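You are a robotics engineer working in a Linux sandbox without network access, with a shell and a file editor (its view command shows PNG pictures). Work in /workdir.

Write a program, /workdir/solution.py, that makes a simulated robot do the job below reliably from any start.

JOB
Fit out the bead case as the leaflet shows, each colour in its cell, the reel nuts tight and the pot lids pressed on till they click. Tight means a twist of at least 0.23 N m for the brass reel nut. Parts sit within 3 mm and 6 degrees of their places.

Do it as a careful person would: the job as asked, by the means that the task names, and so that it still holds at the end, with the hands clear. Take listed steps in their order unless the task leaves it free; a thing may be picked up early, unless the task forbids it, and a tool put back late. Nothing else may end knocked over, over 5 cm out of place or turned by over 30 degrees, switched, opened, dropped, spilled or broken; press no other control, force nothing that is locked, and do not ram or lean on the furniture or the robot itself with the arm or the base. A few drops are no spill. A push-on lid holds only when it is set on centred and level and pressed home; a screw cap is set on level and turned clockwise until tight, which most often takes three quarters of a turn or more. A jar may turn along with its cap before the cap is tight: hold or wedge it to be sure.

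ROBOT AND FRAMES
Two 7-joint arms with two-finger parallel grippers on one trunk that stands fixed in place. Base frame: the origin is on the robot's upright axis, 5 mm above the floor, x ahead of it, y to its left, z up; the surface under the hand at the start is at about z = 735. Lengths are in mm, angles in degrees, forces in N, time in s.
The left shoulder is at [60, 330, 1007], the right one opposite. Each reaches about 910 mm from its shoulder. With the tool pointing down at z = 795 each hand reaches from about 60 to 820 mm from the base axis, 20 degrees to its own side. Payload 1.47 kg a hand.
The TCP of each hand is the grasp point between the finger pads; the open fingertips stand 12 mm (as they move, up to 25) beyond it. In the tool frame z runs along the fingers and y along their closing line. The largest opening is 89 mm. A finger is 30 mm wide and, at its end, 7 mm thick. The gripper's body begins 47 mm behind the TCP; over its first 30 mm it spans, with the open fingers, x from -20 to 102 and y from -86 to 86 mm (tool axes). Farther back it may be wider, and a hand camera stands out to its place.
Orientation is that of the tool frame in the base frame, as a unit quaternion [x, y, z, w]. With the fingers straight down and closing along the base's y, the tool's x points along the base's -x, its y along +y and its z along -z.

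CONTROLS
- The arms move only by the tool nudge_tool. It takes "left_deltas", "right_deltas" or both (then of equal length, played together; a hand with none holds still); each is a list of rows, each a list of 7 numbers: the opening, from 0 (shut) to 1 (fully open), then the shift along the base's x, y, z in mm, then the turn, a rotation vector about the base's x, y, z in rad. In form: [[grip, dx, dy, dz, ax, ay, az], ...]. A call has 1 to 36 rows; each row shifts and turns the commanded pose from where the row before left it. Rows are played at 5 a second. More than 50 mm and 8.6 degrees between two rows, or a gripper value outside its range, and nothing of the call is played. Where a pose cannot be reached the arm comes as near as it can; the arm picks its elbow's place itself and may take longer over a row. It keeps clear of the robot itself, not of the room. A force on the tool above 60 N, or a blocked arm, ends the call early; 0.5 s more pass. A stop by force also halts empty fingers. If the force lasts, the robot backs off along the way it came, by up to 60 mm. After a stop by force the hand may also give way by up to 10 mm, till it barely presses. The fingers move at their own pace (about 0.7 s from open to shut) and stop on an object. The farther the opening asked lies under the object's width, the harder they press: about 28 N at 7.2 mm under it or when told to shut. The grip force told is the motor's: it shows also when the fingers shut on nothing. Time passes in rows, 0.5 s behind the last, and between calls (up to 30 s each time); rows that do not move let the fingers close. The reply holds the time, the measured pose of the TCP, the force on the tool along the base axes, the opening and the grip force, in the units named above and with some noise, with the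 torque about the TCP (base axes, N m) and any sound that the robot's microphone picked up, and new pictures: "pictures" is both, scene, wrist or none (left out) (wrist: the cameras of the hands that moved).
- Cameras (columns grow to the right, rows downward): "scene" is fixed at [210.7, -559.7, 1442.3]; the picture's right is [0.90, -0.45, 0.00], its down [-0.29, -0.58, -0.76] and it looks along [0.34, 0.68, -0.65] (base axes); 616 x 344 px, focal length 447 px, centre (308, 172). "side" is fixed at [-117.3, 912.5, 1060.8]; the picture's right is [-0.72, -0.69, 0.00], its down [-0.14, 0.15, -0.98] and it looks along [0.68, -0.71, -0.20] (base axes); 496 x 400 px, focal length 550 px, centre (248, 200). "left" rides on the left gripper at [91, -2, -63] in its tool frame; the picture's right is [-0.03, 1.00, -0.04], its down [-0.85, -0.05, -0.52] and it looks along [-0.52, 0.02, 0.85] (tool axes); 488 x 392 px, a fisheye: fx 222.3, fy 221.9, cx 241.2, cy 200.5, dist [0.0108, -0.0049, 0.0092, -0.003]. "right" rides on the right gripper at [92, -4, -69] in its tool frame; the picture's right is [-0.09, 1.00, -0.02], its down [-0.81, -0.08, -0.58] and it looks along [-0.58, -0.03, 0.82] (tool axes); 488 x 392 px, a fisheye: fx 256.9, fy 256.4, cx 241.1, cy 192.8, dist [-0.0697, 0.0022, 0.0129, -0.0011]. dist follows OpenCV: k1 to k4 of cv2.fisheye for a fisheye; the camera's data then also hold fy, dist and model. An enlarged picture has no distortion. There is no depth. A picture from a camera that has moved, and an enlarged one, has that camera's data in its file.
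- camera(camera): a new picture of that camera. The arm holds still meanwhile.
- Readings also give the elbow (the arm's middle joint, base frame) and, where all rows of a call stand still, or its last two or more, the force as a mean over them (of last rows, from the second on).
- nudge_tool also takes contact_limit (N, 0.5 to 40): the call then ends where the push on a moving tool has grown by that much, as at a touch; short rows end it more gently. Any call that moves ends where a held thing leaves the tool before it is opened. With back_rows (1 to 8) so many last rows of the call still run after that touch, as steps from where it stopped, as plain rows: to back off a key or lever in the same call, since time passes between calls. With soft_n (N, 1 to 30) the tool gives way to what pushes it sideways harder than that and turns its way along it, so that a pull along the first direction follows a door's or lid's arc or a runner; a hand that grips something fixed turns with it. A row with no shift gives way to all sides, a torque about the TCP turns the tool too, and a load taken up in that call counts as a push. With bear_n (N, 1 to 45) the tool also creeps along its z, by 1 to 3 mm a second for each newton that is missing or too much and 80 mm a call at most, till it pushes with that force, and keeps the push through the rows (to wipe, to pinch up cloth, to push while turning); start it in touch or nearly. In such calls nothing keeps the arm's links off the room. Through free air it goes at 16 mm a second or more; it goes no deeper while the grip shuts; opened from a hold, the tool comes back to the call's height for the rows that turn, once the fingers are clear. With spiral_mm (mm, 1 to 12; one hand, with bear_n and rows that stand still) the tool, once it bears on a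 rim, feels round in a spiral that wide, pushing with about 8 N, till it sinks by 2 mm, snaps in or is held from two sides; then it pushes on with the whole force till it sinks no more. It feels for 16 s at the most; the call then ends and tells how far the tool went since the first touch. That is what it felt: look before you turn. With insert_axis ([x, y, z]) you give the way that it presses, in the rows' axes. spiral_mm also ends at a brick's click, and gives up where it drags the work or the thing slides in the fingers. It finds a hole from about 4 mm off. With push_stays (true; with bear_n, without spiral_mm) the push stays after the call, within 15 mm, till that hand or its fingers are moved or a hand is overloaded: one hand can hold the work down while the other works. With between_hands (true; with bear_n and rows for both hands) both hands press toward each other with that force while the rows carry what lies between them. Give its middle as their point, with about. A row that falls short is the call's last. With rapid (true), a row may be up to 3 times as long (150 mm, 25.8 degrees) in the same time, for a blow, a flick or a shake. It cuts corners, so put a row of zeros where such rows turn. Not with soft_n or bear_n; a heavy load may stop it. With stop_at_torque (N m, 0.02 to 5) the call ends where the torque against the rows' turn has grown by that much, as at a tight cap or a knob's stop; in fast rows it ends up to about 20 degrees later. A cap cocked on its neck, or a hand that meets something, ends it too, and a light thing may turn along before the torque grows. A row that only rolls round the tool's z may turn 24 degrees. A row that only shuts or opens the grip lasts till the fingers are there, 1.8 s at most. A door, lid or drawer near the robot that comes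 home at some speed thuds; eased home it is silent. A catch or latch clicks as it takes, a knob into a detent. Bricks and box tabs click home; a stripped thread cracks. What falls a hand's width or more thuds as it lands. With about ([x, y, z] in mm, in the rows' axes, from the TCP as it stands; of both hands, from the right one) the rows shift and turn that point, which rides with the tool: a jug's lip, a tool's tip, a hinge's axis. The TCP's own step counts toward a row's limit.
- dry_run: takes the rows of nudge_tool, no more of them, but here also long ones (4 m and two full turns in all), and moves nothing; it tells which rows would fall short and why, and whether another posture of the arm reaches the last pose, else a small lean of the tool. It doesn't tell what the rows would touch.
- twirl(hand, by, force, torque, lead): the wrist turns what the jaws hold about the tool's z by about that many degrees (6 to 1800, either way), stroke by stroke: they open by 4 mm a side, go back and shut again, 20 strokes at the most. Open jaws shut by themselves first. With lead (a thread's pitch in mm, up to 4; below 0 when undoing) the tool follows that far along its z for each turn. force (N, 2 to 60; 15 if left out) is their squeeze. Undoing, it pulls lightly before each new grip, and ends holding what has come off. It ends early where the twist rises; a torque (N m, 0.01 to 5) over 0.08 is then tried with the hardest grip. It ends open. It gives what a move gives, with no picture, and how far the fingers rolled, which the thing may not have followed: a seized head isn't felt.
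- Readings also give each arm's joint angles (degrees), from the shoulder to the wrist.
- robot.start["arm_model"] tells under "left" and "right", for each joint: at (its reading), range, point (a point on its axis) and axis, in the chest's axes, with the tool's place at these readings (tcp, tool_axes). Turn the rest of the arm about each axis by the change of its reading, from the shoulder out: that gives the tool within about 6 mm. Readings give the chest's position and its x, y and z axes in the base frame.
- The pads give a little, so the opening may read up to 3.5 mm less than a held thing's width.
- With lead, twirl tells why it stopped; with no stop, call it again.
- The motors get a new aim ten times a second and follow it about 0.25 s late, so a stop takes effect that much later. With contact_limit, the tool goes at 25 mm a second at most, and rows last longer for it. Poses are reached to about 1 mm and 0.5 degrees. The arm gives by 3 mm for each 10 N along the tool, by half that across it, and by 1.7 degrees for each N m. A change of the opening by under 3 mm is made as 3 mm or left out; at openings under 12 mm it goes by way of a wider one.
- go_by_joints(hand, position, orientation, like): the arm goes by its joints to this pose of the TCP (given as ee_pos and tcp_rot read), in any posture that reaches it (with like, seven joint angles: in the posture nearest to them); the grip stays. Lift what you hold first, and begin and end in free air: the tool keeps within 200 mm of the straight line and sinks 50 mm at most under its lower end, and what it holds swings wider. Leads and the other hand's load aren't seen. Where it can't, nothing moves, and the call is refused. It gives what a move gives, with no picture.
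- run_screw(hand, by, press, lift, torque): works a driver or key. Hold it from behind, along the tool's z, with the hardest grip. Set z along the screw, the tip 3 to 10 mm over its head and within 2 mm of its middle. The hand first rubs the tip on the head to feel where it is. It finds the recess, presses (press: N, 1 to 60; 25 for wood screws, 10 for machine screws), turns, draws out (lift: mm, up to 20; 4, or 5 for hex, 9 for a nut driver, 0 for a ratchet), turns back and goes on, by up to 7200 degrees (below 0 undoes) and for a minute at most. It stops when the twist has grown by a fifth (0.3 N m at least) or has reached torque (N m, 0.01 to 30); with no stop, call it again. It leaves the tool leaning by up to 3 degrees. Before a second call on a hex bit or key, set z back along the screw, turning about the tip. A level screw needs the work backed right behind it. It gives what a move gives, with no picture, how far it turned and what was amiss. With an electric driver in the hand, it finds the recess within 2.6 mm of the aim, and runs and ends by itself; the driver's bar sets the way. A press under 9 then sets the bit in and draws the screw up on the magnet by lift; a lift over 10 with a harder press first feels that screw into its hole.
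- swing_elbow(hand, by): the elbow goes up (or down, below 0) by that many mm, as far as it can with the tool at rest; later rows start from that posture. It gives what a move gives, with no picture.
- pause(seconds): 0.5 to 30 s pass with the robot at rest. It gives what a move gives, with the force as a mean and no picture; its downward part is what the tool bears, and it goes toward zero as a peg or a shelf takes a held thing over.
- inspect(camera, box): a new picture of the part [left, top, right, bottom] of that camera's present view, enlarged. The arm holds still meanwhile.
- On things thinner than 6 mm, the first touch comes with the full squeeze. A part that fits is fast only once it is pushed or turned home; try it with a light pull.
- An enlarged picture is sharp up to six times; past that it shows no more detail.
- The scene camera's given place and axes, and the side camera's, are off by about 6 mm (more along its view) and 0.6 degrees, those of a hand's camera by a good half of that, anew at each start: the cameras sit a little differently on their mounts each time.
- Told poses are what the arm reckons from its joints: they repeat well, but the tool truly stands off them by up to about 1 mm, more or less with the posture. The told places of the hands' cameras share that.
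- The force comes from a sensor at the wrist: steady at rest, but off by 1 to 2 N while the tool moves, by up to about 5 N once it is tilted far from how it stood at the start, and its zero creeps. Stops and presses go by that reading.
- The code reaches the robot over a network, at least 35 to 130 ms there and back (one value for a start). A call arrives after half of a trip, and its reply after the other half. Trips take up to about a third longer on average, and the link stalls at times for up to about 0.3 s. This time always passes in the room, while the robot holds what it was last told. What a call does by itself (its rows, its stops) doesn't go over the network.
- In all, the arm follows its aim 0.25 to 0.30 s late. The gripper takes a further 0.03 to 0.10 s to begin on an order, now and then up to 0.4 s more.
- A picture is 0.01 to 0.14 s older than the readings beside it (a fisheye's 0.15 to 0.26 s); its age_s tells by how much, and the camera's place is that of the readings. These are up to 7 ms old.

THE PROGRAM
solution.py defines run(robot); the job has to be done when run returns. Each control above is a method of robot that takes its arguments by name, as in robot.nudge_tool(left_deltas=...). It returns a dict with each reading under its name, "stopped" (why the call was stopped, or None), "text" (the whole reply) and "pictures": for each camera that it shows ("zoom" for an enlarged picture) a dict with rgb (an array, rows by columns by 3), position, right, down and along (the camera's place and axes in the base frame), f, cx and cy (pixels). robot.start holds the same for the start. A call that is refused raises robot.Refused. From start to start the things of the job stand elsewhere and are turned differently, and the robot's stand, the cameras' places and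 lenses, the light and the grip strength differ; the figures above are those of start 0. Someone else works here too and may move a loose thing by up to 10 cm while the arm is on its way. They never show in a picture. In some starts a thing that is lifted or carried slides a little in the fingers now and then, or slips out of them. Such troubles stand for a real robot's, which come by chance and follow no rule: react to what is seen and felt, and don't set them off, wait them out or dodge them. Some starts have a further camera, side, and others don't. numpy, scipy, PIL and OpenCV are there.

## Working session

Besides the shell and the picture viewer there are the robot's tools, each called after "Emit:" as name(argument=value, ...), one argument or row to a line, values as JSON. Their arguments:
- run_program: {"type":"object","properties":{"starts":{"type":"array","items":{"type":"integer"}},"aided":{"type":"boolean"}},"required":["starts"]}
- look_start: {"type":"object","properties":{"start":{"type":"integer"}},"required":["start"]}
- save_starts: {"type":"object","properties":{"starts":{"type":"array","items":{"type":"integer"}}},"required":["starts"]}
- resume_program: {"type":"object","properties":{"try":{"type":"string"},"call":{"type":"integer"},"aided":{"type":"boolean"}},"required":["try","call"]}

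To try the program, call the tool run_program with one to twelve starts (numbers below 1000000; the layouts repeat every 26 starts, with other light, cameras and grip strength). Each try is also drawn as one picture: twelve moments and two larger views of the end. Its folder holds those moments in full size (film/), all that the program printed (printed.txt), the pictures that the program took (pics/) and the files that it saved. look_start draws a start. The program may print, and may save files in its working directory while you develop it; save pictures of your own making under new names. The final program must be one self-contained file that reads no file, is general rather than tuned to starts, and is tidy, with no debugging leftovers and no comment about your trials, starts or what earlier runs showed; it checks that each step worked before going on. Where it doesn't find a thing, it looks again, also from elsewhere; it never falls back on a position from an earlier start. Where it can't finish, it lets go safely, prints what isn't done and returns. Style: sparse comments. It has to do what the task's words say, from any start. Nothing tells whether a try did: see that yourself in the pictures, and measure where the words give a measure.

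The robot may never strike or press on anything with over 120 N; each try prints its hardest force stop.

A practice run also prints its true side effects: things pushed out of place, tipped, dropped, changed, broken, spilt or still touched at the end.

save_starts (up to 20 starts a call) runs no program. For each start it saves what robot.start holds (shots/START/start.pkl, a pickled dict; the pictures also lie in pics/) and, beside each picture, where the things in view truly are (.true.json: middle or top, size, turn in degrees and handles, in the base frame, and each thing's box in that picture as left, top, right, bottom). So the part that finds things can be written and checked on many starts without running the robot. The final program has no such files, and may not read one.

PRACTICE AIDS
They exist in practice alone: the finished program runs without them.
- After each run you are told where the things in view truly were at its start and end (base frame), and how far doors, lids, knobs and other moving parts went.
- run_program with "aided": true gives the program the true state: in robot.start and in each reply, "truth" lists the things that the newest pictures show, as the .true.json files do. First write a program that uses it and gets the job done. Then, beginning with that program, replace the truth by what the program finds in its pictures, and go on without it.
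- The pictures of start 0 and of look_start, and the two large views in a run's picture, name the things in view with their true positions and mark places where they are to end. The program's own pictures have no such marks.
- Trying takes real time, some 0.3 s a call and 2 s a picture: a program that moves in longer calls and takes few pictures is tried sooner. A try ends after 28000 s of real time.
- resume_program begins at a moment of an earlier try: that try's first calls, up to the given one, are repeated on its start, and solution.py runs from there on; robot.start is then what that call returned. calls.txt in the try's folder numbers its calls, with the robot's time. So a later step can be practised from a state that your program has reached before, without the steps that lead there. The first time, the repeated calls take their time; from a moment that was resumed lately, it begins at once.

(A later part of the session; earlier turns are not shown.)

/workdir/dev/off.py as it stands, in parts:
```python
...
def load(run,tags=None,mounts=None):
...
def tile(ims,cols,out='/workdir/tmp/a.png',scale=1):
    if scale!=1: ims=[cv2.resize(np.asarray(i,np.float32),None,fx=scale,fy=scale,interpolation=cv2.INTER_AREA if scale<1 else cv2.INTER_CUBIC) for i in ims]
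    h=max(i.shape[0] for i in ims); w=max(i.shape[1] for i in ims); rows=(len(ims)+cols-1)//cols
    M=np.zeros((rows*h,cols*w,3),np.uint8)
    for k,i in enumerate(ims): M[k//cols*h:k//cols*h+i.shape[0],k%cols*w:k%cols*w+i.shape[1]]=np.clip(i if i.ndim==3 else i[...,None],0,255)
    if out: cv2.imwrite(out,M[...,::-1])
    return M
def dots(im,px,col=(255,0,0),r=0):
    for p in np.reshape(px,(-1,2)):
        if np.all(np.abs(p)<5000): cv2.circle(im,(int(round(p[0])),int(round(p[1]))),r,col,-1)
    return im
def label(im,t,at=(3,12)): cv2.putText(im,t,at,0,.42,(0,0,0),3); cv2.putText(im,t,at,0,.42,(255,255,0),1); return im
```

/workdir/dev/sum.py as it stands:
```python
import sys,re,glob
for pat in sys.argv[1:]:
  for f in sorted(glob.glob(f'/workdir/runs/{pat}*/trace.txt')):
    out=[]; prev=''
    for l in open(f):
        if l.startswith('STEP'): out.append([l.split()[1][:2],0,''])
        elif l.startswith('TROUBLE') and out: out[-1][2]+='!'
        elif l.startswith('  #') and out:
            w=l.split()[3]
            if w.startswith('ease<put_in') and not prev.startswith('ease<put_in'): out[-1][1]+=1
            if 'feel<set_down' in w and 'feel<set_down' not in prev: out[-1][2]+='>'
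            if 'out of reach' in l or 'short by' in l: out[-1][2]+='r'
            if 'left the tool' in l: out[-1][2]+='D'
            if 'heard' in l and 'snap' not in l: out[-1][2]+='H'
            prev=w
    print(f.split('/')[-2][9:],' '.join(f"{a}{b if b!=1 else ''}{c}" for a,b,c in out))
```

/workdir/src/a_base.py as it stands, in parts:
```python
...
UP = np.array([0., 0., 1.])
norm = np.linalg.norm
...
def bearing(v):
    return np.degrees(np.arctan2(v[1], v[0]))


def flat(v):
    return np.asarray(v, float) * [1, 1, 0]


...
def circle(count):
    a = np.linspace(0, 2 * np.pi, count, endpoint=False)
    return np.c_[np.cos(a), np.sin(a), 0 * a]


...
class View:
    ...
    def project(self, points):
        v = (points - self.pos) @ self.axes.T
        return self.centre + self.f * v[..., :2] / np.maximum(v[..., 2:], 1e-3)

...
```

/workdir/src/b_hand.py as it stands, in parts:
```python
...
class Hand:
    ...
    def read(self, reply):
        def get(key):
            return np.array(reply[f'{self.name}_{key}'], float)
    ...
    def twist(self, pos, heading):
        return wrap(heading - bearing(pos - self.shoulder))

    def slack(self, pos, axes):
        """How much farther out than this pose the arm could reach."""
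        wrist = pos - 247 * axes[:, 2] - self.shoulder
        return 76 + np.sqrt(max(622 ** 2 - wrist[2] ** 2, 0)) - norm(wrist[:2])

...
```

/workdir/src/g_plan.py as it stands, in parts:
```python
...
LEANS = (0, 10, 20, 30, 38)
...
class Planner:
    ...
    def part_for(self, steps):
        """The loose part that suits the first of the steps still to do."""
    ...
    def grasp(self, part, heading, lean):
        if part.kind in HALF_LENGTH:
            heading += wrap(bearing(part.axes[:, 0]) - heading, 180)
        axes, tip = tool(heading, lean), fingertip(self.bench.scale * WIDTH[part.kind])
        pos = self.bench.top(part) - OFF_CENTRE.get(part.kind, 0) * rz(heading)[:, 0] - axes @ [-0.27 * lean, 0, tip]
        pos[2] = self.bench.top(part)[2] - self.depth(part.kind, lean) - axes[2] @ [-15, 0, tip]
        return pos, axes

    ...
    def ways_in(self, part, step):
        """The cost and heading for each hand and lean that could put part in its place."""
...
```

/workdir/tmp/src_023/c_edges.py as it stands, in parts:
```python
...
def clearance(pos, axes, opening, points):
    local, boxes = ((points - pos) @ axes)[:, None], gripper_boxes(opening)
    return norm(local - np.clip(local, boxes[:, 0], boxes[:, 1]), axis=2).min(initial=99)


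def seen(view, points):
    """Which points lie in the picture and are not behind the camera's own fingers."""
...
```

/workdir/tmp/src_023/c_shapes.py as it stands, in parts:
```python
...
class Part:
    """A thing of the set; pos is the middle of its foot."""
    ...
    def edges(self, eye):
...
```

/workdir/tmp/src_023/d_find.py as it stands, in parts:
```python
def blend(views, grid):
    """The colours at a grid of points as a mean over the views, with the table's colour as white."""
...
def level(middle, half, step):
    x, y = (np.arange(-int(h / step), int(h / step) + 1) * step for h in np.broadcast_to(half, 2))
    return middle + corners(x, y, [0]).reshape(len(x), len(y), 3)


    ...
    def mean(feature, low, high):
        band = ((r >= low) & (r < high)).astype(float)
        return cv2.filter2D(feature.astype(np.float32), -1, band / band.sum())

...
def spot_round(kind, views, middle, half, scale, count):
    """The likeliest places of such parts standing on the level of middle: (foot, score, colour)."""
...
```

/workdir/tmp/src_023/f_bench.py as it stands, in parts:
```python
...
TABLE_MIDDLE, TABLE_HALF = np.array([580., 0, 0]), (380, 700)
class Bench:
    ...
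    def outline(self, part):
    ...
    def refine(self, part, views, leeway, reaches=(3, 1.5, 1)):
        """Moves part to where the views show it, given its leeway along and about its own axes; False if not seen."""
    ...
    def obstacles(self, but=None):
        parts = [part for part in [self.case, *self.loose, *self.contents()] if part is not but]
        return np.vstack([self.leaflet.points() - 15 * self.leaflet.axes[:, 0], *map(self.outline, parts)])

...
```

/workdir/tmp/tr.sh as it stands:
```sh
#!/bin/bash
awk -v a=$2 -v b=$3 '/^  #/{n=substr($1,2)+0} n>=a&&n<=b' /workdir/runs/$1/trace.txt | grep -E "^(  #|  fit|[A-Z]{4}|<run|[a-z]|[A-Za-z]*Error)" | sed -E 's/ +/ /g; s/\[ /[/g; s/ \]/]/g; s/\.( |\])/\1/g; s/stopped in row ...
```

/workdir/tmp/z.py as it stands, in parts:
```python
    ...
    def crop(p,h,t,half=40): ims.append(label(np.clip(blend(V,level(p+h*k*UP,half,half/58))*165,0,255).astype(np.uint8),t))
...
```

```bash
cd /workdir; python dev/sum.py 029 | cut -c1-200; for s in 37 63 54 29; do echo == $s; grep -B2 "TROUBLE.*slipped" runs/029_start$s/trace.txt | sed -E 's/ +/ /g; s/<do_step//g; s/ q \[[^]]*\]//' | grep -v "^--" | cut -c1-260; done
```

```text
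27 lo sh sh sh re0! re re nu nu po po po po po po li li li li li li
29 loD! lo0! lo0! lo0! lo0!> lo0>
31 lo sh sh sh re re nu0! nu> nu po po po po> po po li li li li li li
33 lo0! lo0! lo0! lo0! lo0! lo0
35 lo sh sh sh re re0! re nu nu po po po po po po li li li li li li
37 lo0DH! lo! lo0! lo0! lo sh sh sh re0D! re re nu nu po po po po po po li li li0DH! li0! li0! li0! li0! li0
52 lo sh sh sh re re nu nu> po po po po po po li li0! li0! li li li li li
54 lo sh2 sh sh2 re re nu0D! nu nu po0DH! po po po po po po li li li li li li
56 lo! lo0 sh sh sh re re2 nu nu po po po po0! po po po li li li li li li
58 lo sh sh sh0!> sh re re nu nu po po po po> po po li li li li li li
60 lo sh sh sh re re nu0! nu0! nu> nu po po po po po po> li li> li> li li li
63 lo sh sh sh2 re17!> re re nu nu po po0D! po po po po po0D! po li li0!> li li li li li
== 37
 #88 t177 L pick [672.9 132.8 830.3] [-68.5 -0.2] F [-0.1 0.2 -0.2] T 0.0 o 4.1
 #89 t180 L go<travel<line_up [554.2 113.1 889.6] [-93.6 -0.2] F [-0.1 -0.1 -0.2] T 0.0 o 0.0 heard: thud stopped in row 9 (left hand): the held thing left the tool; the commanded pose is now the measured one
TROUBLE Lost the long divider has slipped out of the fingers
 #378 t558 R pick [400.9 263.7 831.9] [60. 0.1] F [-0.4 -0.1 -0.3] T 0.0 o 43.2
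 #379 t560 R go<travel<line_up [407. 251.7 883.8] [60. 0.] F [0.2 0.1 0.3] T 0.01 o 32.7 stopped in row 5 (right hand): the held thing left the tool; the commanded pose is now the measured one
TROUBLE Lost the reel has slipped out of the fingers
 #1027 t1442 L pick [679.2 500.3 810.1] [14.9 -0.2] F [-0.5 -0.5 -0.3] T -0.01 o 44.8
 #1028 t1444 L go<travel<line_up [645. 407. 866.6] [-3.8 0. ] F [-0.1 -0.6 -0.4] T -0.01 o 35.9 heard: thud stopped in row 8 (left hand): the held thing left the tool; the commanded pose is now the measured one
TROUBLE Lost the lid has slipped out of the fingers
== 63
 #838 t1170 L pick [522.3 329.8 842.4] [0.1 0.1] F [-0.2 0.6 0.1] T -0.01 o 42.8
 #839 t1172 L go<travel<line_up [536.4 239.5 900.3] [-32.6 0. ] F [-0.3 0.4 0.6] T -0.01 o 33.6 stopped in row 9 (left hand): the held thing left the tool; the commanded pose is now the measured one
TROUBLE Lost the pot has slipped out of the fingers
 #1006 t1399 L pick [477. 405.6 843.3] [14.8 0.4] F [-0.3 0.3 -0.1] T 0.0 o 42.4
 #1007 t1400 L go<travel<line_up [477.5 405.8 893.3] [14.9 0.3] F [-0.2 0.4 0.2] T 0.0 o 34.4 stopped in row 4 (left hand): the held thing left the tool; the commanded pose is now the measured one
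TROUBLE Lost the pot has slipped out of the fingers
== 54
 #310 t472 R pick [ 524. -153. 808.5] [59.7 -0. ] F [-0.3 0.4 0.2] T 0.0 o 23.6
 #311 t475 R go<travel<line_up [ 533.1 -122.1 866.2] [90.4 -0. ] F [-0.7 0.1 0.2] T 0.02 o 14.4 stopped in row 9 (right hand): the held thing left the tool; the commanded pose is now the measured one
TROUBLE Lost the nut has slipped out of the fingers
 #633 t944 L pick [436.2 322.4 842.1] [-0.1 -0. ] F [-0.3 -1. -1.5] T -0.01 o 45.5
 #634 t947 L go<travel<line_up [477.9 195.3 900.8] [-14.6 -0. ] F [ 0. -1.3 -0.2] T -0.01 o 36.0 heard: thud stopped in row 8 (left hand): the held thing left the tool; the commanded pose is now the measured one
TROUBLE Lost the pot has slipped out of the fingers
== 29
 #100 t182 R ease<put_in [ 514.4 -213.9 813.2] [62. -0.2] F [-0.2 0. -0.6] T -0.01 o 4.2
 #101 t184 R lower<put_in [ 515. -214.6 801.8] [62. -0.2] F [-0.1 -0.3 -0.5] T -0.01 o 0.0 stopped in row 7 (right hand): the held thing left the tool; the commanded pose is now the measured one
TROUBLE Lost the long divider has slipped out of the fingers
```

```bash
cd /workdir; cat dev/slides.py; python dev/slides.py 029 | cut -c1-250
```

```text
exec(open('/workdir/dev/off.py').read())
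for run in sorted(g for a in sys.argv[1:] for g in glob.glob(f'/workdir/runs/{a}*')):
    D=pickle.load(open(run+'/log.pkl','rb')); E={e['n']:e for e in D['log']}; done=set(); out=[]; cnt=0
    for f in D['fits']:
        n=f['views'][-1] if f['views'] else 0
        if f['who'].startswith(('grip','pick')): hold=None
        if f['who'].startswith('see_load') and n not in done:
            done.add(n); e=E[n]; A=Rotation.from_quat(e['quat']).as_matrix(); c=f['p0']+f['a0'][:,2]*D['scale']*HEIGHT[f['kind']]/2
            if hold is None: hold=(c-e['p'])@A
            T=[t for t in e['truth'] or [] if t['name'].endswith(f['kind']) and norm(c-t['centre'])<25]
            if T:
                d=(np.array(T[0]['centre'])-e['p'])@A-hold; cnt+=1
                if abs(d).max()>2.2 or T[0]['tilt']>1: out.append(f"{n}{f['kind'][:2]}{d.round(1)}t{T[0]['tilt']}")
    print(run[-7:],cnt,*out)
start27 30
start29 2
start31 30
start33 0
start35 30
start37 26 249lo[0.9 1.  6.1]t0 251lo[0.6 0.4 6.6]t0 287sh[ 2.9  0.8 -0.7]t0 289sh[ 2.6  0.2 -1.4]t0 315sh[ 2.4  0.4 -0.9]t0 317sh[ 2.3  0.6 -0.7]t0 348sh[ 2.7 -0.2 -0.8]t0 350sh[ 2.3  0.8 -0.5]t0 759po[-2.6  1.4  0.2]t0 761po[-2.2  1.  -0.5]t0
start52 30
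start54 30 134sh[-0.8  0.3 -2.5]t0 136sh[-0.6 -0.4 -2.4]t0 255re[-0.8  0.  -2.7]t0 691po[-0.6 -0.3  5.8]t0
start56 30
start58 32
start60 30
start63 32
```

```bash
cd /workdir; cat dev/off.py dev/crop.py; cat > dev/truth.py <<'P'
exec(open('/workdir/dev/off.py').read())
D=pickle.load(open(f'/workdir/runs/{sys.argv[1]}/log.pkl','rb')); a,b=int(sys.argv[2]),int(sys.argv[3]); seen_=set()
for e in D['log']:
    if a<=e['n']<=b:
        for t in e['truth'] or []:
            if sys.argv[4] in t['name']:
                k=str({k:v for k,v in t.items() if k in('name','centre','yaw','turn','tilt','foot_top_z')})
                if k not in seen_: seen_.add(k); print(e['n'],k)
P
python dev/truth.py 029_start37 1028 1100 lid; python dev/truth.py 029_start37 89 262 long; python dev/truth.py 029_start63 839 900 "red bead"; python dev/truth.py 029_start63 1007 1060 "orange"; python dev/truth.py 029_start54 634 700 "yellow";python dev/truth.py 029_start37 379 430 "pink"
```

```text
import glob,pickle,sys,os,time
for _f in sorted(glob.glob('/workdir/src/*.py')): exec(compile(open(_f).read(),_f,'exec'))
np.set_printoptions(precision=2, suppress=True, linewidth=200)
class FH: pass
def load(run,tags=None,mounts=None):
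    if not run.startswith('/'): run='/workdir/runs/'+run
    D=pickle.load(open(run+'/log.pkl','rb')); F=sorted(glob.glob(run+'/pics/*_zoom.png'),key=lambda f:int(os.path.basename(f).split('_')[0]))[-len(D['log']):]
    assert len(F)==len(D['log']),(len(F),len(D['log']))
    V=[]
    for e,f in zip(D['log'],F):
        if tags and not any(e['tag'].startswith(t) for t in tags): continue
        h=None
        if 'p' in e:
            h=FH(); h.pos=np.array(e['p']); h.axes=Rotation.from_quat(e['quat']).as_matrix(); h.opening=e['o']; h.name=e['hand']; h.tint=(D.get('tints') or {}).get(e['hand']); h.mount=(mounts or D.get('mounts') or {}).get(e['hand'],np.zeros(6))
        v=View(dict(e['pic'],rgb=cv2.imread(f)[...,::-1].copy()),h); v.tag=e['tag']; v.n=e['n']; v.e=e; v.file=f; V.append(v)
    return D,V
def truths(D):
    T={}
    for e in [D['start']]+D['log']:
        for t in e.get('truth') or []: T[(t['name'],tuple(np.round(np.array(t['centre'])/8)))]=t
    return list(T.values())
def tile(ims,cols,out='/workdir/tmp/a.png',scale=1):
    if scale!=1: ims=[cv2.resize(np.asarray(i,np.float32),None,fx=scale,fy=scale,interpolation=cv2.INTER_AREA if scale<1 else cv2.INTER_CUBIC) for i in ims]
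    h=max(i.shape[0] for i in ims); w=max(i.shape[1] for i in ims); rows=(len(ims)+cols-1)//cols
    M=np.zeros((rows*h,cols*w,3),np.uint8)
    for k,i in enumerate(ims): M[k//cols*h:k//cols*h+i.shape[0],k%cols*w:k%cols*w+i.shape[1]]=np.clip(i if i.ndim==3 else i[...,None],0,255)
    if out: cv2.imwrite(out,M[...,::-1])
    return M
def dots(im,px,col=(255,0,0),r=0):
    for p in np.reshape(px,(-1,2)):
        if np.all(np.abs(p)<5000): cv2.circle(im,(int(round(p[0])),int(round(p[1]))),r,col,-1)
    return im
def label(im,t,at=(3,12)): cv2.putText(im,t,at,0,.42,(0,0,0),3); cv2.putText(im,t,at,0,.42,(255,255,0),1); return im
exec(open('/workdir/dev/off.py').read())
# crop.py size cols kind run:n,..   crops round the fitted part; refits with the present model
ims=[]; S=int(sys.argv[1])
for a in sys.argv[3:]:
    run,ns=a.split(':'); D,V=load(run); V={v.n:v for v in V}
    for n in ns.split(','):
        raw=n.endswith('r'); n=int(n.rstrip('r')); v=V[n]; f=[f for f in D['fits'] if f['views'][-1:]==[n] and f['kind']!='case'][-1]
        P=Part(f['kind'],f['pos'],0,f['colour']); ax=f['axes']*D['scale']; E=P.edges(np.linalg.solve(ax,v.pos-P.pos)); X=P.pos+E[:,:3]@ax.T; px=v.project(X)[seen(v,X)]
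        c=(px.min(0)+px.max(0))/2; h=np.ptp(px,axis=0).max()*float(os.environ.get('M',.7)); k=S/(2*h)
        im=cv2.warpAffine(v.rgb,np.array([[k,0,S/2-k*c[0]],[0,k,S/2-k*c[1]]]),(S,S),flags=cv2.INTER_CUBIC); im=np.clip(im*1.35,0,255).astype(np.uint8)
        if not raw: dots(im,(px-c)*k+S/2,(255,0,0),1)
        ims.append(label(im,f"{run[-2:]} #{n} {v.tag} {f['share']:.2f}"))
tile(ims,int(sys.argv[2]))
1034 {'name': 'white pot lid', 'centre': [706.0, 457.0, 755.0], 'yaw': 160.0, 'tilt': 180, 'foot_top_z': [750.0, 760.0]}
1034 {'name': 'white pot lid', 'centre': [393.0, 30.0, 755.0], 'yaw': -179.0, 'tilt': 0, 'foot_top_z': [750.0, 760.0]}
1034 {'name': 'white pot lid', 'centre': [414.0, 361.0, 755.0], 'yaw': -108.0, 'tilt': 0, 'foot_top_z': [750.0, 760.0]}
95 {'name': 'long divider', 'centre': [637.0, 100.0, 764.0], 'yaw': -77.0, 'tilt': 0, 'foot_top_z': [750.0, 779.0]}
148 {'name': 'long divider', 'centre': [524.0, 81.0, 867.0], 'yaw': -99.0, 'tilt': 0, 'foot_top_z': [853.0, 881.0]}
150 {'name': 'long divider', 'centre': [526.0, 81.0, 808.0], 'yaw': -99.0, 'tilt': 0, 'foot_top_z': [793.0, 822.0]}
183 {'name': 'long divider', 'centre': [520.0, 84.0, 771.0], 'yaw': -98.0, 'tilt': 0, 'foot_top_z': [757.0, 785.0]}
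249 {'name': 'long divider', 'centre': [525.0, 85.0, 861.0], 'yaw': -98.0, 'tilt': 0, 'foot_top_z': [846.0, 875.0]}
251 {'name': 'long divider', 'centre': [522.0, 85.0, 802.0], 'yaw': -98.0, 'tilt': 0, 'foot_top_z': [787.0, 817.0]}
845 {'name': 'red bead pot', 'centre': [531.0, 274.0, 776.0], 'yaw': 173.0, 'tilt': 0, 'foot_top_z': [750.0, 802.0]}
895 {'name': 'red bead pot', 'centre': [559.0, 104.0, 879.0], 'yaw': 91.0, 'tilt': 0, 'foot_top_z': [853.0, 905.0]}
897 {'name': 'red bead pot', 'centre': [559.0, 104.0, 823.0], 'yaw': 90.0, 'tilt': 0, 'foot_top_z': [797.0, 849.0]}
1013 {'name': 'orange bead pot', 'centre': [477.0, 405.0, 776.0], 'yaw': 4.0, 'tilt': 0, 'foot_top_z': [750.0, 802.0]}
640 {'name': 'yellow bead pot', 'centre': [463.0, 287.0, 774.0], 'yaw': -59.0, 'tilt': 0, 'foot_top_z': [746.0, 802.0]}
689 {'name': 'yellow bead pot', 'centre': [540.0, 7.0, 877.0], 'yaw': -95.0, 'tilt': 0, 'foot_top_z': [849.0, 905.0]}
691 {'name': 'yellow bead pot', 'centre': [539.0, 7.0, 818.0], 'yaw': -93.0, 'tilt': 0, 'foot_top_z': [790.0, 846.0]}
385 {'name': 'pink cord reel', 'centre': [403.0, 260.0, 766.0], 'yaw': -171.0, 'tilt': 0, 'foot_top_z': [750.0, 782.0]}
```

```bash
cd /workdir; tmp/tr.sh 029_start37 146 196 150 | grep -v "ease<" | sed -E 's/<(line_up|make_fast|persist)//g'; echo; grep -A12 "fit off_seat" runs/029_start56/trace.txt | grep "fit off_seat" | head -8 | sed -E 's/ +/ /g' | cut -c1-170
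```

```text
 #146 t261 L pick<do_step [630.4 125.9 825.1] [-77 0.1] F [-0.1 0 -0.3] T -0.01 o 4.1
 #147 t264 L go<travel [528.3 107.3 891.7] [-98.9 0.1] F [-0.1 -0.1 -0.2] T -0.01 o 4.1
 fit see_load long divider [148] share 0.81 d [0 0.32 0] [0 0 0] at [524.5 82.04 852.07] ERR [0.49 1.05 -0.93]
 fit see_load long divider [148] share 0.80 d [-0.37 0.3 2.06] [0 0.79 0] at [524.54 82.41 854.13] ERR [0.5 1.23 1.13]
 fit find_case case [148] share 0.95 d [0.15 1.1 -0.27] [0 0 0.02] at [526.39 81.69 748.83] ERR [-0.61 0.69 -1.17]
 #149 t266 L go [530 107 832] [-98.9 0.1] F [-0.2 -0.2 0.1] T -0.01 o 4.1
 fit see_load long divider [150] share 0.87 d [0 -0.22 0] [0 0 0] at [525.98 81.77 792.38] ERR [-0.02 0.79 -0.62]
 fit see_load long divider [150] share 0.79 d [0.29 -0.19 2.33] [0 -0.61 0] at [525.96 81.49 794.7] ERR [-0.02 0.65 1.7]
 fit line_up case [150] share 0.94 d [-0.11 -0.21 0.1] [0 0 0.04] at [526.2 81.82 748.93] ERR [-0.8 0.82 -1.07]
 fit find_case case [148, 150] share 0.87 d [-0.05 -0.13 -0.26] [0 0 0.03] at [526.28 81.75 748.84] ERR [-0.72 0.75 -1.16]
 #151 t267 L ease [530.3 107.1 829.8] [-98.9 0.1] F [-0.5 0 -0.1] T 0.0 o 4.1
 #152 t268 L ease [530.3 107.1 829.8] [-98.4 0.1] F [-0.4 0.1 -0.1] T 0.01 o 4.1
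 #153 t268 L ease [529.4 107 827.6] [-98.4 0.1] F [-0.4 -0.3 -0.2] T 0.01 o 4.1
 #154 t269 L ease [530.1 107.1 827.5] [-98.4 0.1] F [-0.2 -0.1 -0.2] T 0.0 o 4.1
 #155 t270 L ease [530.1 107.1 827.5] [-98.9 0.1] F [-0.5 0 0] T 0.0 o 4.1
 #156 t271 L ease [530.1 107.1 827.5] [-98.9 0.1] F [-0.3 0 -0.2] T 0.0 o 4.1
 #157 t272 L ease [530.3 106.2 826] [-98.4 0.1] F [-0.4 -0.2 0] T 0.0 o 4.1
 #158 t273 L lower [530.7 106.5 822.6] [-98.4 0.2] F [-0.3 1.3 0.8] T -0.03 o 4.1 TOUCH4
 #159 t274 L lower [530.6 106.9 821.5] [-98.4 0.7] F [0.1 1.9 3.2] T -0.06 o 4.1
 #160 t274 L lower [530.2 107.2 821.1] [-98.4 0.6] F [1.8 0.8 3.4] T -0.03 o 4.1
 #161 t275 L lower [530.4 107.6 819.1] [-98.4 0.9] F [1.4 1 4.9] T -0.05 o 4.1
 #162 t276 L lower [528.4 108.1 814.4] [-98.4 0] F [1.3 -0.7 0.2] T 0.02 o 4.1
 #163 t277 L lower [528.1 108.5 812.9] [-98.4 -0.1] F [-0.3 0 -0.1] T 0.0 o 4.1 TOUCH2
 #164 t278 L lower [527.7 108.9 811.9] [-98.4 -0.2] F [1.1 -1.9 1.2] T 0.01 o 4.1
 #165 t279 L lower [527.7 109.2 809.7] [-98.4 0] F [1.7 -2.2 0.9] T 0.02 o 4.1
 #166 t280 L lower [526.8 109.5 808.1] [-98.3 -0.1] F [0.1 -0.5 -0.2] T -0.02 o 4.1 TOUCH3
 #167 t281 L lower [526.8 109.5 806.9] [-98.3 0] F [1.9 -0.3 0.7] T 0.03 o 4.1
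 #168 t282 L lower [525.3 109.7 804.1] [-98.3 -0.1] F [-0.1 0.1 -0.1] T 0.04 o 4.1 TOUCH3
 #169 t283 L lower [525.5 109.6 802.4] [-98.3 0] F [2.2 -0.7 0.1] T 0.06 o 4.1
 #170 t284 L lower [524.8 109.9 801.7] [-98.4 -0.1] F [0 0.1 -0.1] T 0.0 o 4.1 TOUCH3
 #171 t285 L lower [524.6 110.1 800.6] [-98.4 0] F [1 -1.5 1] T 0.06 o 4.1
 #172 t286 L lower [523.9 110.5 797.7] [-98.3 -0.1] F [0.4 -0.1 0.1] T 0.03 o 4.1 TOUCH3
 #173 t287 L lower [523.9 110.7 796.7] [-98.3 0] F [1.1 -2.1 1] T 0.07 o 4.1
 #174 t288 L lower [523.9 110.6 796.2] [-98.3 -0.2] F [0.9 -1 0.7] T 0.04 o 4.1 TOUCH1
 #175 t288 L lower [523.6 110.5 796.2] [-98.3 -0.3] F [1.1 -1.7 2.9] T 0.07 o 4.1
 #176 t289 L lower [523.5 110.3 795.8] [-98.3 -0.4] F [1.6 -1.6 5.3] T 0.05 o 4.1
 #177 t290 L let_up<let_go [523.5 110.4 795.9] [-98.3 -0.5] F [2.1 -0.8 1.9] T 0.0 o 4.1
 #178 t291 L let_up<let_go [523.5 110.5 796] [-98.3 -0.2] F [0.6 -0.7 1] T 0.04 o 4.1
 #179 t292 L let_up<let_go [523.5 110.5 796.1] [-98.3 -0.3] F [0 -0.6 0.5] T 0.04 o 4.1
 #180 t293 L rest<jaws<withdraw [523.5 110.5 796.1] [-98.3 -0.1] F [-0.4 -0.1 0.1] T 0.0 o 12.7 g 0.1
 #181 t295 L withdraw<let_go [523.8 110.4 832] [-98.3 -0.2] F [-0.2 0 -0.1] T -0.02 o 12.7
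 #182 t299 L go<travel<off_seat [526.1 81.9 874.8] [-9.1 0.1] F [-0.4 0 0.1] T 0.0 o 69.9
 fit find_case<off_seat case [183] share 0.50 d [-2 -2.45 -0.18] [0 0 0.52] at [524.16 84.09 748.92] ERR [4.16 0.09 -1.08]
 fit off_seat long divider [183] share 0.42 d [0.1 -0.03 1.52] [0 -0.2 0] at [524.12 84 757.32] ERR [4.12 0.05 0.32]
 fit off_seat long divider [183] share 0.90 d [0.21 -0.14 3.92] [0 -0.33 0] at [523.99 83.9 763.71] ERR [4 -0.01 6.71]
 fit off_seat long divider [183] share 0.94 d [0.11 -0.15 -0.05] [0 -0.2 0] at [523.99 84.01 763.74] ERR [4 0.06 6.74]
 fit off_seat long divider [183] share 0.97 d [0.14 -0.09 -3.88] [0 -0.26 0] at [524.05 83.97 763.91] ERR [4.06 0.03 6.91]
 fit off_seat long divider [183] share 0.17 d [0 0 0] [0 0 0] at [524.16 84.09 771.79] ERR [4.16 0.09 14.79]
 fit off_seat long divider [183] share 0.03 d [0 0 0] [0 0 0] at [524.16 84.09 775.79] ERR [4.16 0.09 18.79]
 fit off_seat long divider [183] share 0.02 d [0 0 0] [0 0 0] at [524.16 84.09 779.79] ERR [4.16 0.09 22.79]
 fit off_seat long divider [183] share 0.03 d [0 0 0] [0 0 0] at [524.16 84.09 783.79] ERR [4.16 0.09 26.79]
 #184 t301 L go<rest_on<press_on [523.8 84.8 825.9] [-9.1 0.1] F [-0.1 0.2 -0.1] T 0.0 o 0.0
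 #192 t310 L rest_on<press_on [523.6 83.5 809.4] [-9.1 0.1] F [-0.2 0.2 0.5] T 0.01 o 0.0
TROUBLE Trouble the fingers found nothing to press on
 #193 t312 L withdraw<free_hands<recover [523.7 83 844.6] [-9.1 0.1] F [-0.3 0.1 -0.2] T -0.01 o 0.0
 #194 t313 L park<free_hands<recover [523.6 83.5 999.6] [-9.2 0.1] F [0 0.1 -0.5] T 0.01 o 0.0
 #195 t317 L go<park<free_hands [330 560.1 1030.3] [39.9 0.3] F [-0.1 -0.2 -0.1] T -0.01 o 0.0
 #196 t318 L park<park<free_hands [329.8 560.2 1029.8] [39.9 0.1] F [-0.4 0 0] T 0.0 o 0.0
loose [('reel', array([341., 427., 749])), ('reel', array([401., 264., 749])), ('nut', array([463., -299., 749])), ('nut', array([592., -221., 749])),
STEP long divider 196

 fit off_seat<make_fast long divider [116] share 0.43 d [ 0.16 -0. 0.07] [ 0. -0.29 -0. ] at [501.03 -42.48 739.89] ERR [ 5.05 -1.4 -0.11]
 fit off_seat<make_fast long divider [116] share 0.90 d [ 0.12 -0.16 3.23] [-0. -0.24 -0. ] at [500.88 -42.42 747.06] ERR [ 4.89 -1.35 7.06]
 fit off_seat<make_fast long divider [116] share 0.76 d [ 0.31 -0.04 -0.13] [-0. -0.49 0. ] at [500.96 -42.62 747.69] ERR [ 4.99 -1.49 7.69]
 fit off_seat<make_fast long divider [116] share 0.79 d [ 0.28 0.02 -3.93] [-0. -0.44 0. ] at [501.04 -42.6 747.89] ERR [ 5.06 -1.48 7.89]
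 fit off_seat<make_fast long divider [116] share 0.02 d [0. 0. 0.] [0. 0. 0.] at [501.06 -42.32 755.82] ERR [ 5.06 -1.32 15.82]
 fit off_seat<make_fast long divider [116] share 0.02 d [0. 0. 0.] [0. 0. 0.] at [501.06 -42.32 759.82] ERR [ 5.06 -1.32 19.82]
 fit off_seat<make_fast long divider [116] share 0.02 d [0. 0. 0.] [0. 0. 0.] at [501.06 -42.32 763.82] ERR [ 5.06 -1.32 23.82]
 fit off_seat<make_fast long divider [116] share 0.03 d [0. 0. 0.] [0. 0. 0.] at [501.06 -42.32 767.82] ERR [ 5.06 -1.32 27.82]
```

```bash
cd /workdir; grep -n "TROUBLE\|^STEP re" runs/029_start63/trace.txt | head; n=$(grep "^STEP re" runs/029_start63/trace.txt | head -1 | awk '{print $NF}'); tmp/tr.sh 029_start63 $n $((n+36)) 150 | grep -v "ease<" | sed -E 's/<(line_up|make_fast|persist)//g'
```

```text
264:STEP reel in back cell 4 237
483:TROUBLE Trouble the reel does not go in
494:STEP reel in back cell 4 458
541:STEP reel in front cell 4 486
951:TROUBLE Lost the pot has slipped out of the fingers
1132:TROUBLE Lost the pot has slipped out of the fingers
1290:TROUBLE Trouble the lid has shifted in the fingers
 #238 t380 R go<travel<grip [400.4 260.8 895.4] [60.3 -0.1] F [-0.1 -0.2 0.5] T 0.01 o 64.8
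 fit grip<pick reel [239] share 0.98 d [-0.06 -0.27 0.03] [0 0 0] at [402.23 263.7 749.51] ERR [0.23 -0.3 -0.49]
 #240 t383 R go<grip<pick [401.7 262.5 813.1] [60.3 -0.1] F [-0.3 -0.2 0.4] T 0.01 o 54.8
 fit grip<pick reel [241] share 0.99 d [0.1 0.3 0.45] [0 0 0] at [402.34 264 749.95] ERR [0.34 0 -0.05]
 fit grip<pick reel [239, 241] share 0.96 d [0.05 0.14 0.27] [0 0 0] at [402.28 263.84 749.78] ERR [0.28 -0.16 -0.22]
 #248 t390 R lower<grip<pick [402.4 263.7 796.4] [60.2 0.1] F [-0.5 -0.3 0.2] T 0.01 o 54.8
 #249 t391 R lower<grip<pick [402.3 263.9 795.7] [60.2 0.1] F [0.1 -0.4 0.4] T 0.01 o 54.8
 #250 t392 R rest<jaws<grip [402.3 263.9 795.7] [60.2 0.1] F [-0.1 -0.3 0.3] T 0.01 o 43.2 g 26.5
 #251 t393 R pick<do_step [402.2 263.8 801.8] [60.2 0.1] F [-0.2 0 -0.2] T 0.0 o 43.2
 #252 t395 R pick<do_step [402.1 263.9 832.3] [60.2 0.1] F [-0.2 0.3 -0.3] T 0.0 o 43.2
 #253 t399 R go<travel [540.1 -6.2 899.2] [66.5 0] F [-0.7 -0.1 -0.3] T 0.0 o 43.2
 fit see_load reel [254] share 0.83 d [0.08 0.18 0.02] [0 0 0] at [540.05 -6.18 853.3] ERR [-0.01 -0.14 0.3]
 fit see_load reel [254] share 0.96 d [0.19 0.18 0.2] [0 0.1 0] at [540.1 -6.08 853.48] ERR [0.04 -0.02 0.48]
 fit find_case case [254] share 0.62 d [0.13 0.08 -0.23] [0 0 0.05] at [525.65 80.46 749.22] ERR [-0.35 -0.54 -0.78]
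 #255 t401 R go [540.7 -6.6 856.2] [66.5 0] F [-0.7 -0.1 0] T 0.0 o 43.2
 fit see_load reel [256] share 0.86 d [-0.34 0.1 0.07] [0 0 0] at [540.42 -6.86 810.37] ERR [-0.64 -0.82 0.37]
 fit see_load reel [256] share 0.98 d [-0.02 0.09 0.41] [0 0.03 0] at [540.56 -6.56 810.72] ERR [-0.51 -0.52 0.72]
 fit line_up case [256] share 0.46 d [-0.18 0.23 0.85] [0 0 -0.14] at [525.91 80.61 750.07] ERR [-0.09 -0.39 0.07]
 fit find_case case [254, 256] share 0.52 d [-0.03 0.14 0.24] [0 0 -0.17] at [525.79 80.47 749.69] ERR [-0.21 -0.53 -0.31]
 #257 t402 R ease [542.1 -6.2 854.3] [66.5 0.2] F [-0.2 -0.1 0.5] T 0.0 o 43.2
 #258 t403 R ease [540.5 -6.2 853.3] [66.5 0.2] F [-0.3 -0.4 0.4] T 0.0 o 43.2
 #259 t404 R ease [540.4 -6 852.2] [66 -0.1] F [-0.1 0 0] T 0.0 o 43.2
 #260 t405 R ease [541.1 -5.5 852.2] [65.9 -0.1] F [-0.3 -0.2 0.1] T 0.0 o 43.2
 #261 t406 R ease [540.9 -6.6 851] [66.5 0.2] F [-0.3 -0.3 0.3] T 0.0 o 43.2
 #262 t406 R ease [541.1 -6.8 851.2] [66.4 0.2] F [-0.4 -0.2 0.3] T 0.0 o 43.2
 #263 t407 R ease [541.4 -5.4 850.9] [66.4 0] F [-0.3 -0.2 -0.1] T 0.0 o 43.2
 #264 t410 R lower [541.3 -5.7 832.1] [66.5 0] F [-0.3 0 0.6] T 0.0 o 43.2 TOUCH12
 #265 t411 R lower [541.2 -5.8 832.1] [66.4 0.1] F [0 0.1 3.1] T 0.0 o 43.2
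 #266 t412 R lower [541.2 -5.7 832.1] [66.4 0] F [-1.8 -1.8 8.4] T 0.0 o 43.2
 #267 t413 R let_up [541.1 -5.8 831.6] [66.5 -0.1] F [-0.2 0 0.2] T 0.0 o 43.2
 #268 t414 R put_in<do_step [541.7 -5.8 836.7] [66.4 -0.2] F [-1.1 -1.8 0.4] T 0.0 o 43.2
 #269 t415 R ease [541.4 -5.5 835.9] [66.4 -0.1] F [-0.1 -2.3 0.9] T 0.0 o 43.2
 #270 t416 R ease [541.2 -5.6 835] [66.4 -0.2] F [-1.3 -4.1 2.1] T -0.01 o 43.2
 #271 t417 R ease [542.2 -5.3 833.9] [66.3 -0.4] F [-2.1 -5.2 1.9] T 0.0 o 43.2
 #272 t418 R ease [541.9 -5.5 833.8] [66.3 0.2] F [-0.4 -4.6 0.9] T 0.01 o 43.2
 #273 t418 R ease [541.1 -5.4 833.1] [66.3 0.2] F [-1 -5.9 1.9] T 0.01 o 43.2
```

```bash
cd /workdir; for s in 63 58; do grep -B9 "TROUBLE.*shifted" runs/029_start$s/trace.txt | grep "fit\|pick<" | sed -E 's/ +/ /g; s/<do_step//g; s/ q \[[^]]*\]//' | cut -c1-170; done; grep -B5 -A3 "TROUBLE.*no way" runs/029_start52/trace.txt | sed -E 's/ +/ /g; s/<do_step//g' | cut -c1-190; grep "^loose" runs/029_start60/trace.txt | grep -o "'nut', array([^)]*)" | tr '\n' ' '
```

```text
 #1161 t1582 L pick [598.4 292.4 781. ] [-0.3 0.1] F [0.1 0.3 0.1] T 0.0 o 44.8
 #1162 t1584 L pick [598.4 291.9 810.8] [-0.3 0.1] F [-0.1 0.2 0. ] T -0.01 o 44.8
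 fit see_load<line_up lid [1164] share 0.37 d [0. 0. 0.] [0. 0. 0.] at [558.68 103.61 852.36]
 fit see_load<line_up lid [1164] share 0.74 d [-0.21 0.26 5.87] [ 0. -0.11 -0. ] at [558.76 103.92 858.24]
 #193 t330 R pick [ 577.8 -383.6 782.8] [-43.9 -0.2] F [0.1 0. 0.6] T 0.01 o 4.0
 #194 t331 R pick [ 578.1 -383.9 813.3] [-43.9 -0.3] F [-0.1 0. 0.7] T 0.01 o 4.0
 fit see_load<line_up short divider [196] share 0.63 d [ 0.26 -0.04 0. ] [-0. 0. -0.] at [ 549.72 -123.83 838.46] ERR [0.72 0.19 0.46]
 fit see_load<line_up short divider [196] share 0.83 d [0.59 0.08 4.23] [-0. -3.6 0. ] at [ 550.07 -123.89 842.68] ERR [0.22 0.64 4.68]
 fit find_case<line_up case [196] share 0.71 d [ 0.15 0.28 -0.07] [ 0. 0. -0.11] at [581.01 -70.8 735.33] ERR [ 0.01 0.2 -0.67]
 fit see_load<line_up short divider [198] share 0.37 d [0. 0. 0.] [0. 0. 0.] at [ 550.32 -123.43 782.66] ERR [ 0.32 -0.41 0.66]
 fit see_load<line_up short divider [198] share 0.73 d [0. 0.23 4.06] [-0. -2.87 0. ] at [ 550.44 -123.23 786.71] ERR [-0.24 0.2 4.71]
 fit find_case<off_seat case [835] share 0.69 d [ 0.61 0.5 -0.16] [-0. 0. 0.02] at [512.95 100.8 734.59] ERR [-0.05 -0.2 -0.41]
 fit off_seat<make_fast lid [835] share 0.94 d [-0.76 -0.93 -0.47] [-0.58 0.75 -0. ] at [484.29 126.91 787.34] ERR [ 0.23 -1.03 0.34]
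STEP lid in back cell 2 835
 #836 t1216 L park<travel<grip [ 484.7 128. 1000.7] [-42.1 0.3] F [ 0.4 -0.1 -0.1] T -0.01 o 69.6 q [-75 103 -6 -11]
 #837 t1219 L go<park<travel [ 329.4 560.3 1030.5] [40.3 0.4] F [ 0.3 -0.7 0.2] T 0.0 o 69.6 q [-144 127 -38 36]
TROUBLE Refused it found no way there; nothing moved
 #839 t1221 L withdraw<free_hands<recover [ 328.9 559.5 1066.2] [40.2 0.4] F [ 0.6 -0.7 0.2] T -0.01 o 69.6 q [-143 130 -36 36]
 #840 t1224 L park<park<free_hands [ 330.3 560.2 1030.5] [40. 0.2] F [ 0.7 -0.4 0.4] T -0.01 o 69.6 q [-39 -1 0 0]
loose [('lid', array([357., 18., 735.])), ('lid', array([652., 388., 735.])), ('lid', array([516., 432., 734.])), ('lid', array([357., 109., 735.])), ('lid', array([ 422., -157., 735.]))]
'nut', array([640., 398., 730.]) 'nut', array([641., 399., 730.]) 'nut', array([ 548., -309.,  730.]) 'nut', array([640., 399., 730.]) 
```

```bash
cd /workdir; cat > dev/crop.py <<'P'
exec(open('/workdir/dev/off.py').read())
# crop.py size cols run:n[r|f],..   crops round the fitted part (f: first fit, r: raw)
ims=[]; S=int(sys.argv[1])
for a in sys.argv[3:]:
    run,ns=a.split(':'); D,V=load(run); V={v.n:v for v in V}
    for n in ns.split(','):
        raw=n.endswith('r'); k0=0 if n.endswith('f') else -1; n=int(n.rstrip('rf')); v=V[n]; f=[f for f in D['fits'] if f['views'][-1:]==[n] and f['kind']!='case'][k0]
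        P=Part(f['kind'],f['pos'],0,f['colour']); ax=f['axes']*D['scale']; E=P.edges(np.linalg.solve(ax,v.pos-P.pos)); X=P.pos+E[:,:3]@ax.T; px=v.project(X)[seen(v,X)]
        c=(px.min(0)+px.max(0))/2; h=np.ptp(px,axis=0).max()*float(os.environ.get('M',.7)); k=S/(2*h)
        im=cv2.warpAffine(v.rgb,np.array([[k,0,S/2-k*c[0]],[0,k,S/2-k*c[1]]]),(S,S),flags=cv2.INTER_CUBIC); im=np.clip(im*float(os.environ.get('G',1.1)),0,255).astype(np.uint8)
        if not raw: dots(im,(px-c)*k+S/2,(255,0,0),1)
        ims.append(label(im,f"{run[-2:]} #{n} {v.tag} {f['share']:.2f}"))
tile(ims,int(sys.argv[2]))
P
python dev/crop.py 330 3 029_start63:1164f,1164 029_start54:691f 029_start58:198f,198 029_start54:691; grep "\[691\]" runs/029_start54/trace.txt | sed -E 's/ +/ /g' | cut -c1-170
```

```text
 fit see_load<line_up pot [691] share 0.26 d [ 0.72 0.12 -0. ] [-0. -0. 0.] at [540.03 6.13 795.92] ERR [ 0.99 -0.86 5.92]
 fit see_load<line_up pot [691] share 0.61 d [ 1.35 0.17 -4.18] [ 0. -2.52 0. ] at [540.57 5.8 791.74] ERR [ 0.55 -0.47 1.74]
 fit line_up<put_in case [691] share 0.63 d [ 0.17 0.03 -0.12] [ 0. 0. -0.08] at [505.26 31.53 745.69] ERR [-0.74 -0.47 -1.31]
```

View /workdir/tmp/a.png

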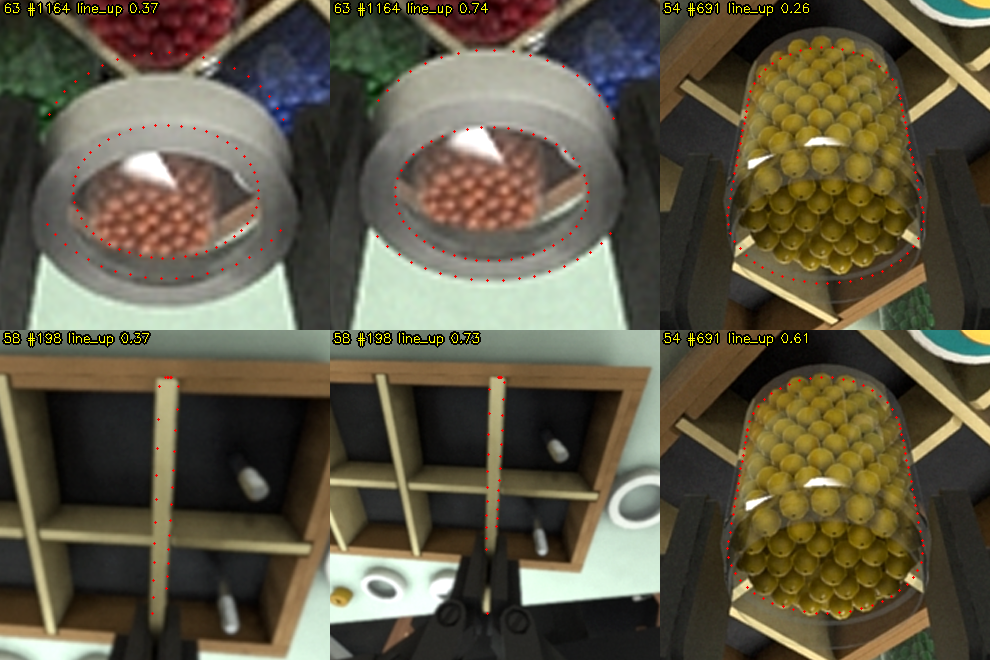

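```bash
cd /workdir; cat >> dev/off.py <<'P'
import io,zlib
class Up(pickle.Unpickler):
    def persistent_load(s,i): return None if i=='robot' else np.zeros(i,np.uint8) if isinstance(i,tuple) else globals()[i]
def job_at(D,n=None):
    n=n or min(D['check']); return Up(io.BytesIO(zlib.decompress(D['check'][n]))).load()
P
cat > dev/q1.py <<'P'
exec(open('/workdir/dev/off.py').read())
D,V=load('029_start33',['look_over']); J=job_at(D); b=J.bench; P=J.planner
part=P.part_for(J.steps); print(part.pos,bearing(part.axes[:,0]),'leaflet',b.leaflet.foot,bearing(b.leaflet.axes[:,0]))
print('in',{(h.name,l):np.round(v) for (h,l),v in P.ways_in(part,J.steps[0]).items()})
for h in J.hands:
  for lean in LEANS:
    for heading in bearing(part.axes[:,0])+np.array([0,180]):
        pos,ax=P.grasp(part,heading,lean); print(h.name,lean,round(heading),'twist',round(h.twist(pos,heading)),'slack',round(h.slack(pos+45*UP,ax)),round(h.slack(pos,ax)),'room',round(clearance(pos,ax,17,b.obstacles(part)),1))
D,V=load('029_start60',['look_over']); J=job_at(D); b=J.bench; V=V[:12]
for foot,score,col in spot_round('nut',V,TABLE_MIDDLE+b.level*UP,TABLE_HALF,b.scale,5):
    p=Part('nut',foot); clear=[v for v in V if seen(v,b.outline(p)).all()]; b.refine(p,clear,[3,3,.3,0,0,0],(3,2,1.5))
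    print(foot,round(score,2),len(clear),round(p.share,2),(np.ptp(blend(V,level(foot,30,2)),axis=2)<0.04).mean())
im=blend(V,level(TABLE_MIDDLE+(b.level+10)*UP,TABLE_HALF,1.5)); tile([im[::-1,::-1]*200],1)
P
python dev/q1.py
```

```text
[753.93  -3.71 738.08] 87.19299926249495 leaflet [870.84 -45.27 733.75] -5.0
in {('left', 0): array([  -1., -104.]), ('left', 10): array([   3., -104.]), ('left', 20): array([   8., -104.]), ('left', 30): array([  12., -104.]), ('left', 38): array([  13., -104.]), ('right', 0): array([-1., 76.]), ('right', 10): array([ 2., 76.]), ('right', 20): array([ 9., 76.]), ('right', 30): array([11., 76.]), ('right', 38): array([14., 76.])}
left 0 87 twist 115 slack -86 -83 room 34.1
left 0 267 twist -69 slack -65 -63 room 31.2
left 10 87 twist 115 slack -105 -102 room 36.4
left 10 267 twist -69 slack -50 -48 room 32.2
left 20 87 twist 115 slack -125 -123 room 33.0
left 20 267 twist -69 slack -37 -35 room 32.2
left 30 87 twist 115 slack -145 -145 room 28.5
left 30 267 twist -69 slack -27 -26 room 32.1
left 38 87 twist 115 slack -161 -162 room 24.1
left 38 267 twist -69 slack -21 -22 room 31.8
right 0 87 twist 64 slack -60 -57 room 34.1
right 0 267 twist -120 slack -85 -82 room 31.2
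right 10 87 twist 64 slack -41 -39 room 36.4
right 10 267 twist -120 slack -107 -105 room 32.2
right 20 87 twist 64 slack -24 -22 room 33.0
right 20 267 twist -120 slack -130 -129 room 32.2
right 30 87 twist 64 slack -10 -10 room 28.5
right 30 267 twist -120 slack -153 -153 room 32.1
right 38 87 twist 64 slack -1 -2 room 24.1
right 38 267 twist -120 slack -172 -172 room 31.8
[640.  397.5 730.3] 0.9 6 0.45 0.8116545265348595
[ 547.5 -307.5  730.3] 0.77 2 0.39 0.8064516129032258
[552.5  87.5 730.3] 0.49 8 0.28 0.07492195629552549
[805.   62.5 730.3] 0.48 4 0.11 0.7013527575442248
[636.25 247.5  730.3 ] 0.48 6 0.26 0.05931321540062435
```

View /workdir/tmp/a.png

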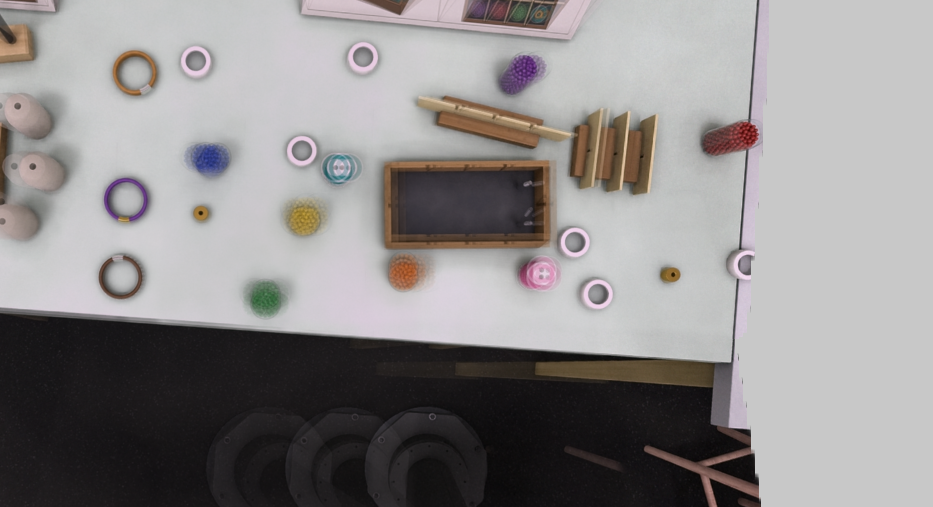

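```bash
cd /workdir; cat > dev/q1.py <<'P'
exec(open('/workdir/dev/off.py').read())
D,V=load('029_start60',['look_over']); J=job_at(D); b=J.bench; V=V[:24]
for foot,score,col in spot_round('nut',V,TABLE_MIDDLE+b.level*UP,TABLE_HALF,b.scale,4):
    p=Part('nut',foot); clear=[v for v in V if seen(v,b.outline(p)).all()]; b.refine(p,clear,[3,3,.3,0,0,0],(3,2,1.5))
    print(foot,round(score,2),len(clear),round(p.share,2),(np.ptp(blend(V,level(foot,30,2)),axis=2)<0.04).mean())
ims=[]
for c in ([777,-35,745],[728,-221,745]):
  c=np.array(c,float)
  for v in sorted([v for v in V if seen(v,c+60*circle(8)).all()],key=lambda v:-norm(flat(v.pos-c)))[::2][:3]:
    p=v.project(c); k=330/(2*75*v.f/norm(v.pos-c)); ims.append(cv2.warpAffine(v.rgb,np.array([[k,0,165-k*p[0]],[0,k,165-k*p[1]]]),(330,330),flags=cv2.INTER_CUBIC))
tile(ims,3)
P
python dev/q1.py
```

```text
[640.  397.5 730.3] 0.9 7 0.44 0.809573361082206
[ 547.5  -308.75  730.3 ] 0.9 10 0.44 0.18002081165452655
[ 641.25 -573.75  730.3 ] 0.86 5 0.54 0.007284079084287201
[ 865.   -653.75  730.3 ] 0.62 2 0.3 0.16337148803329865
```

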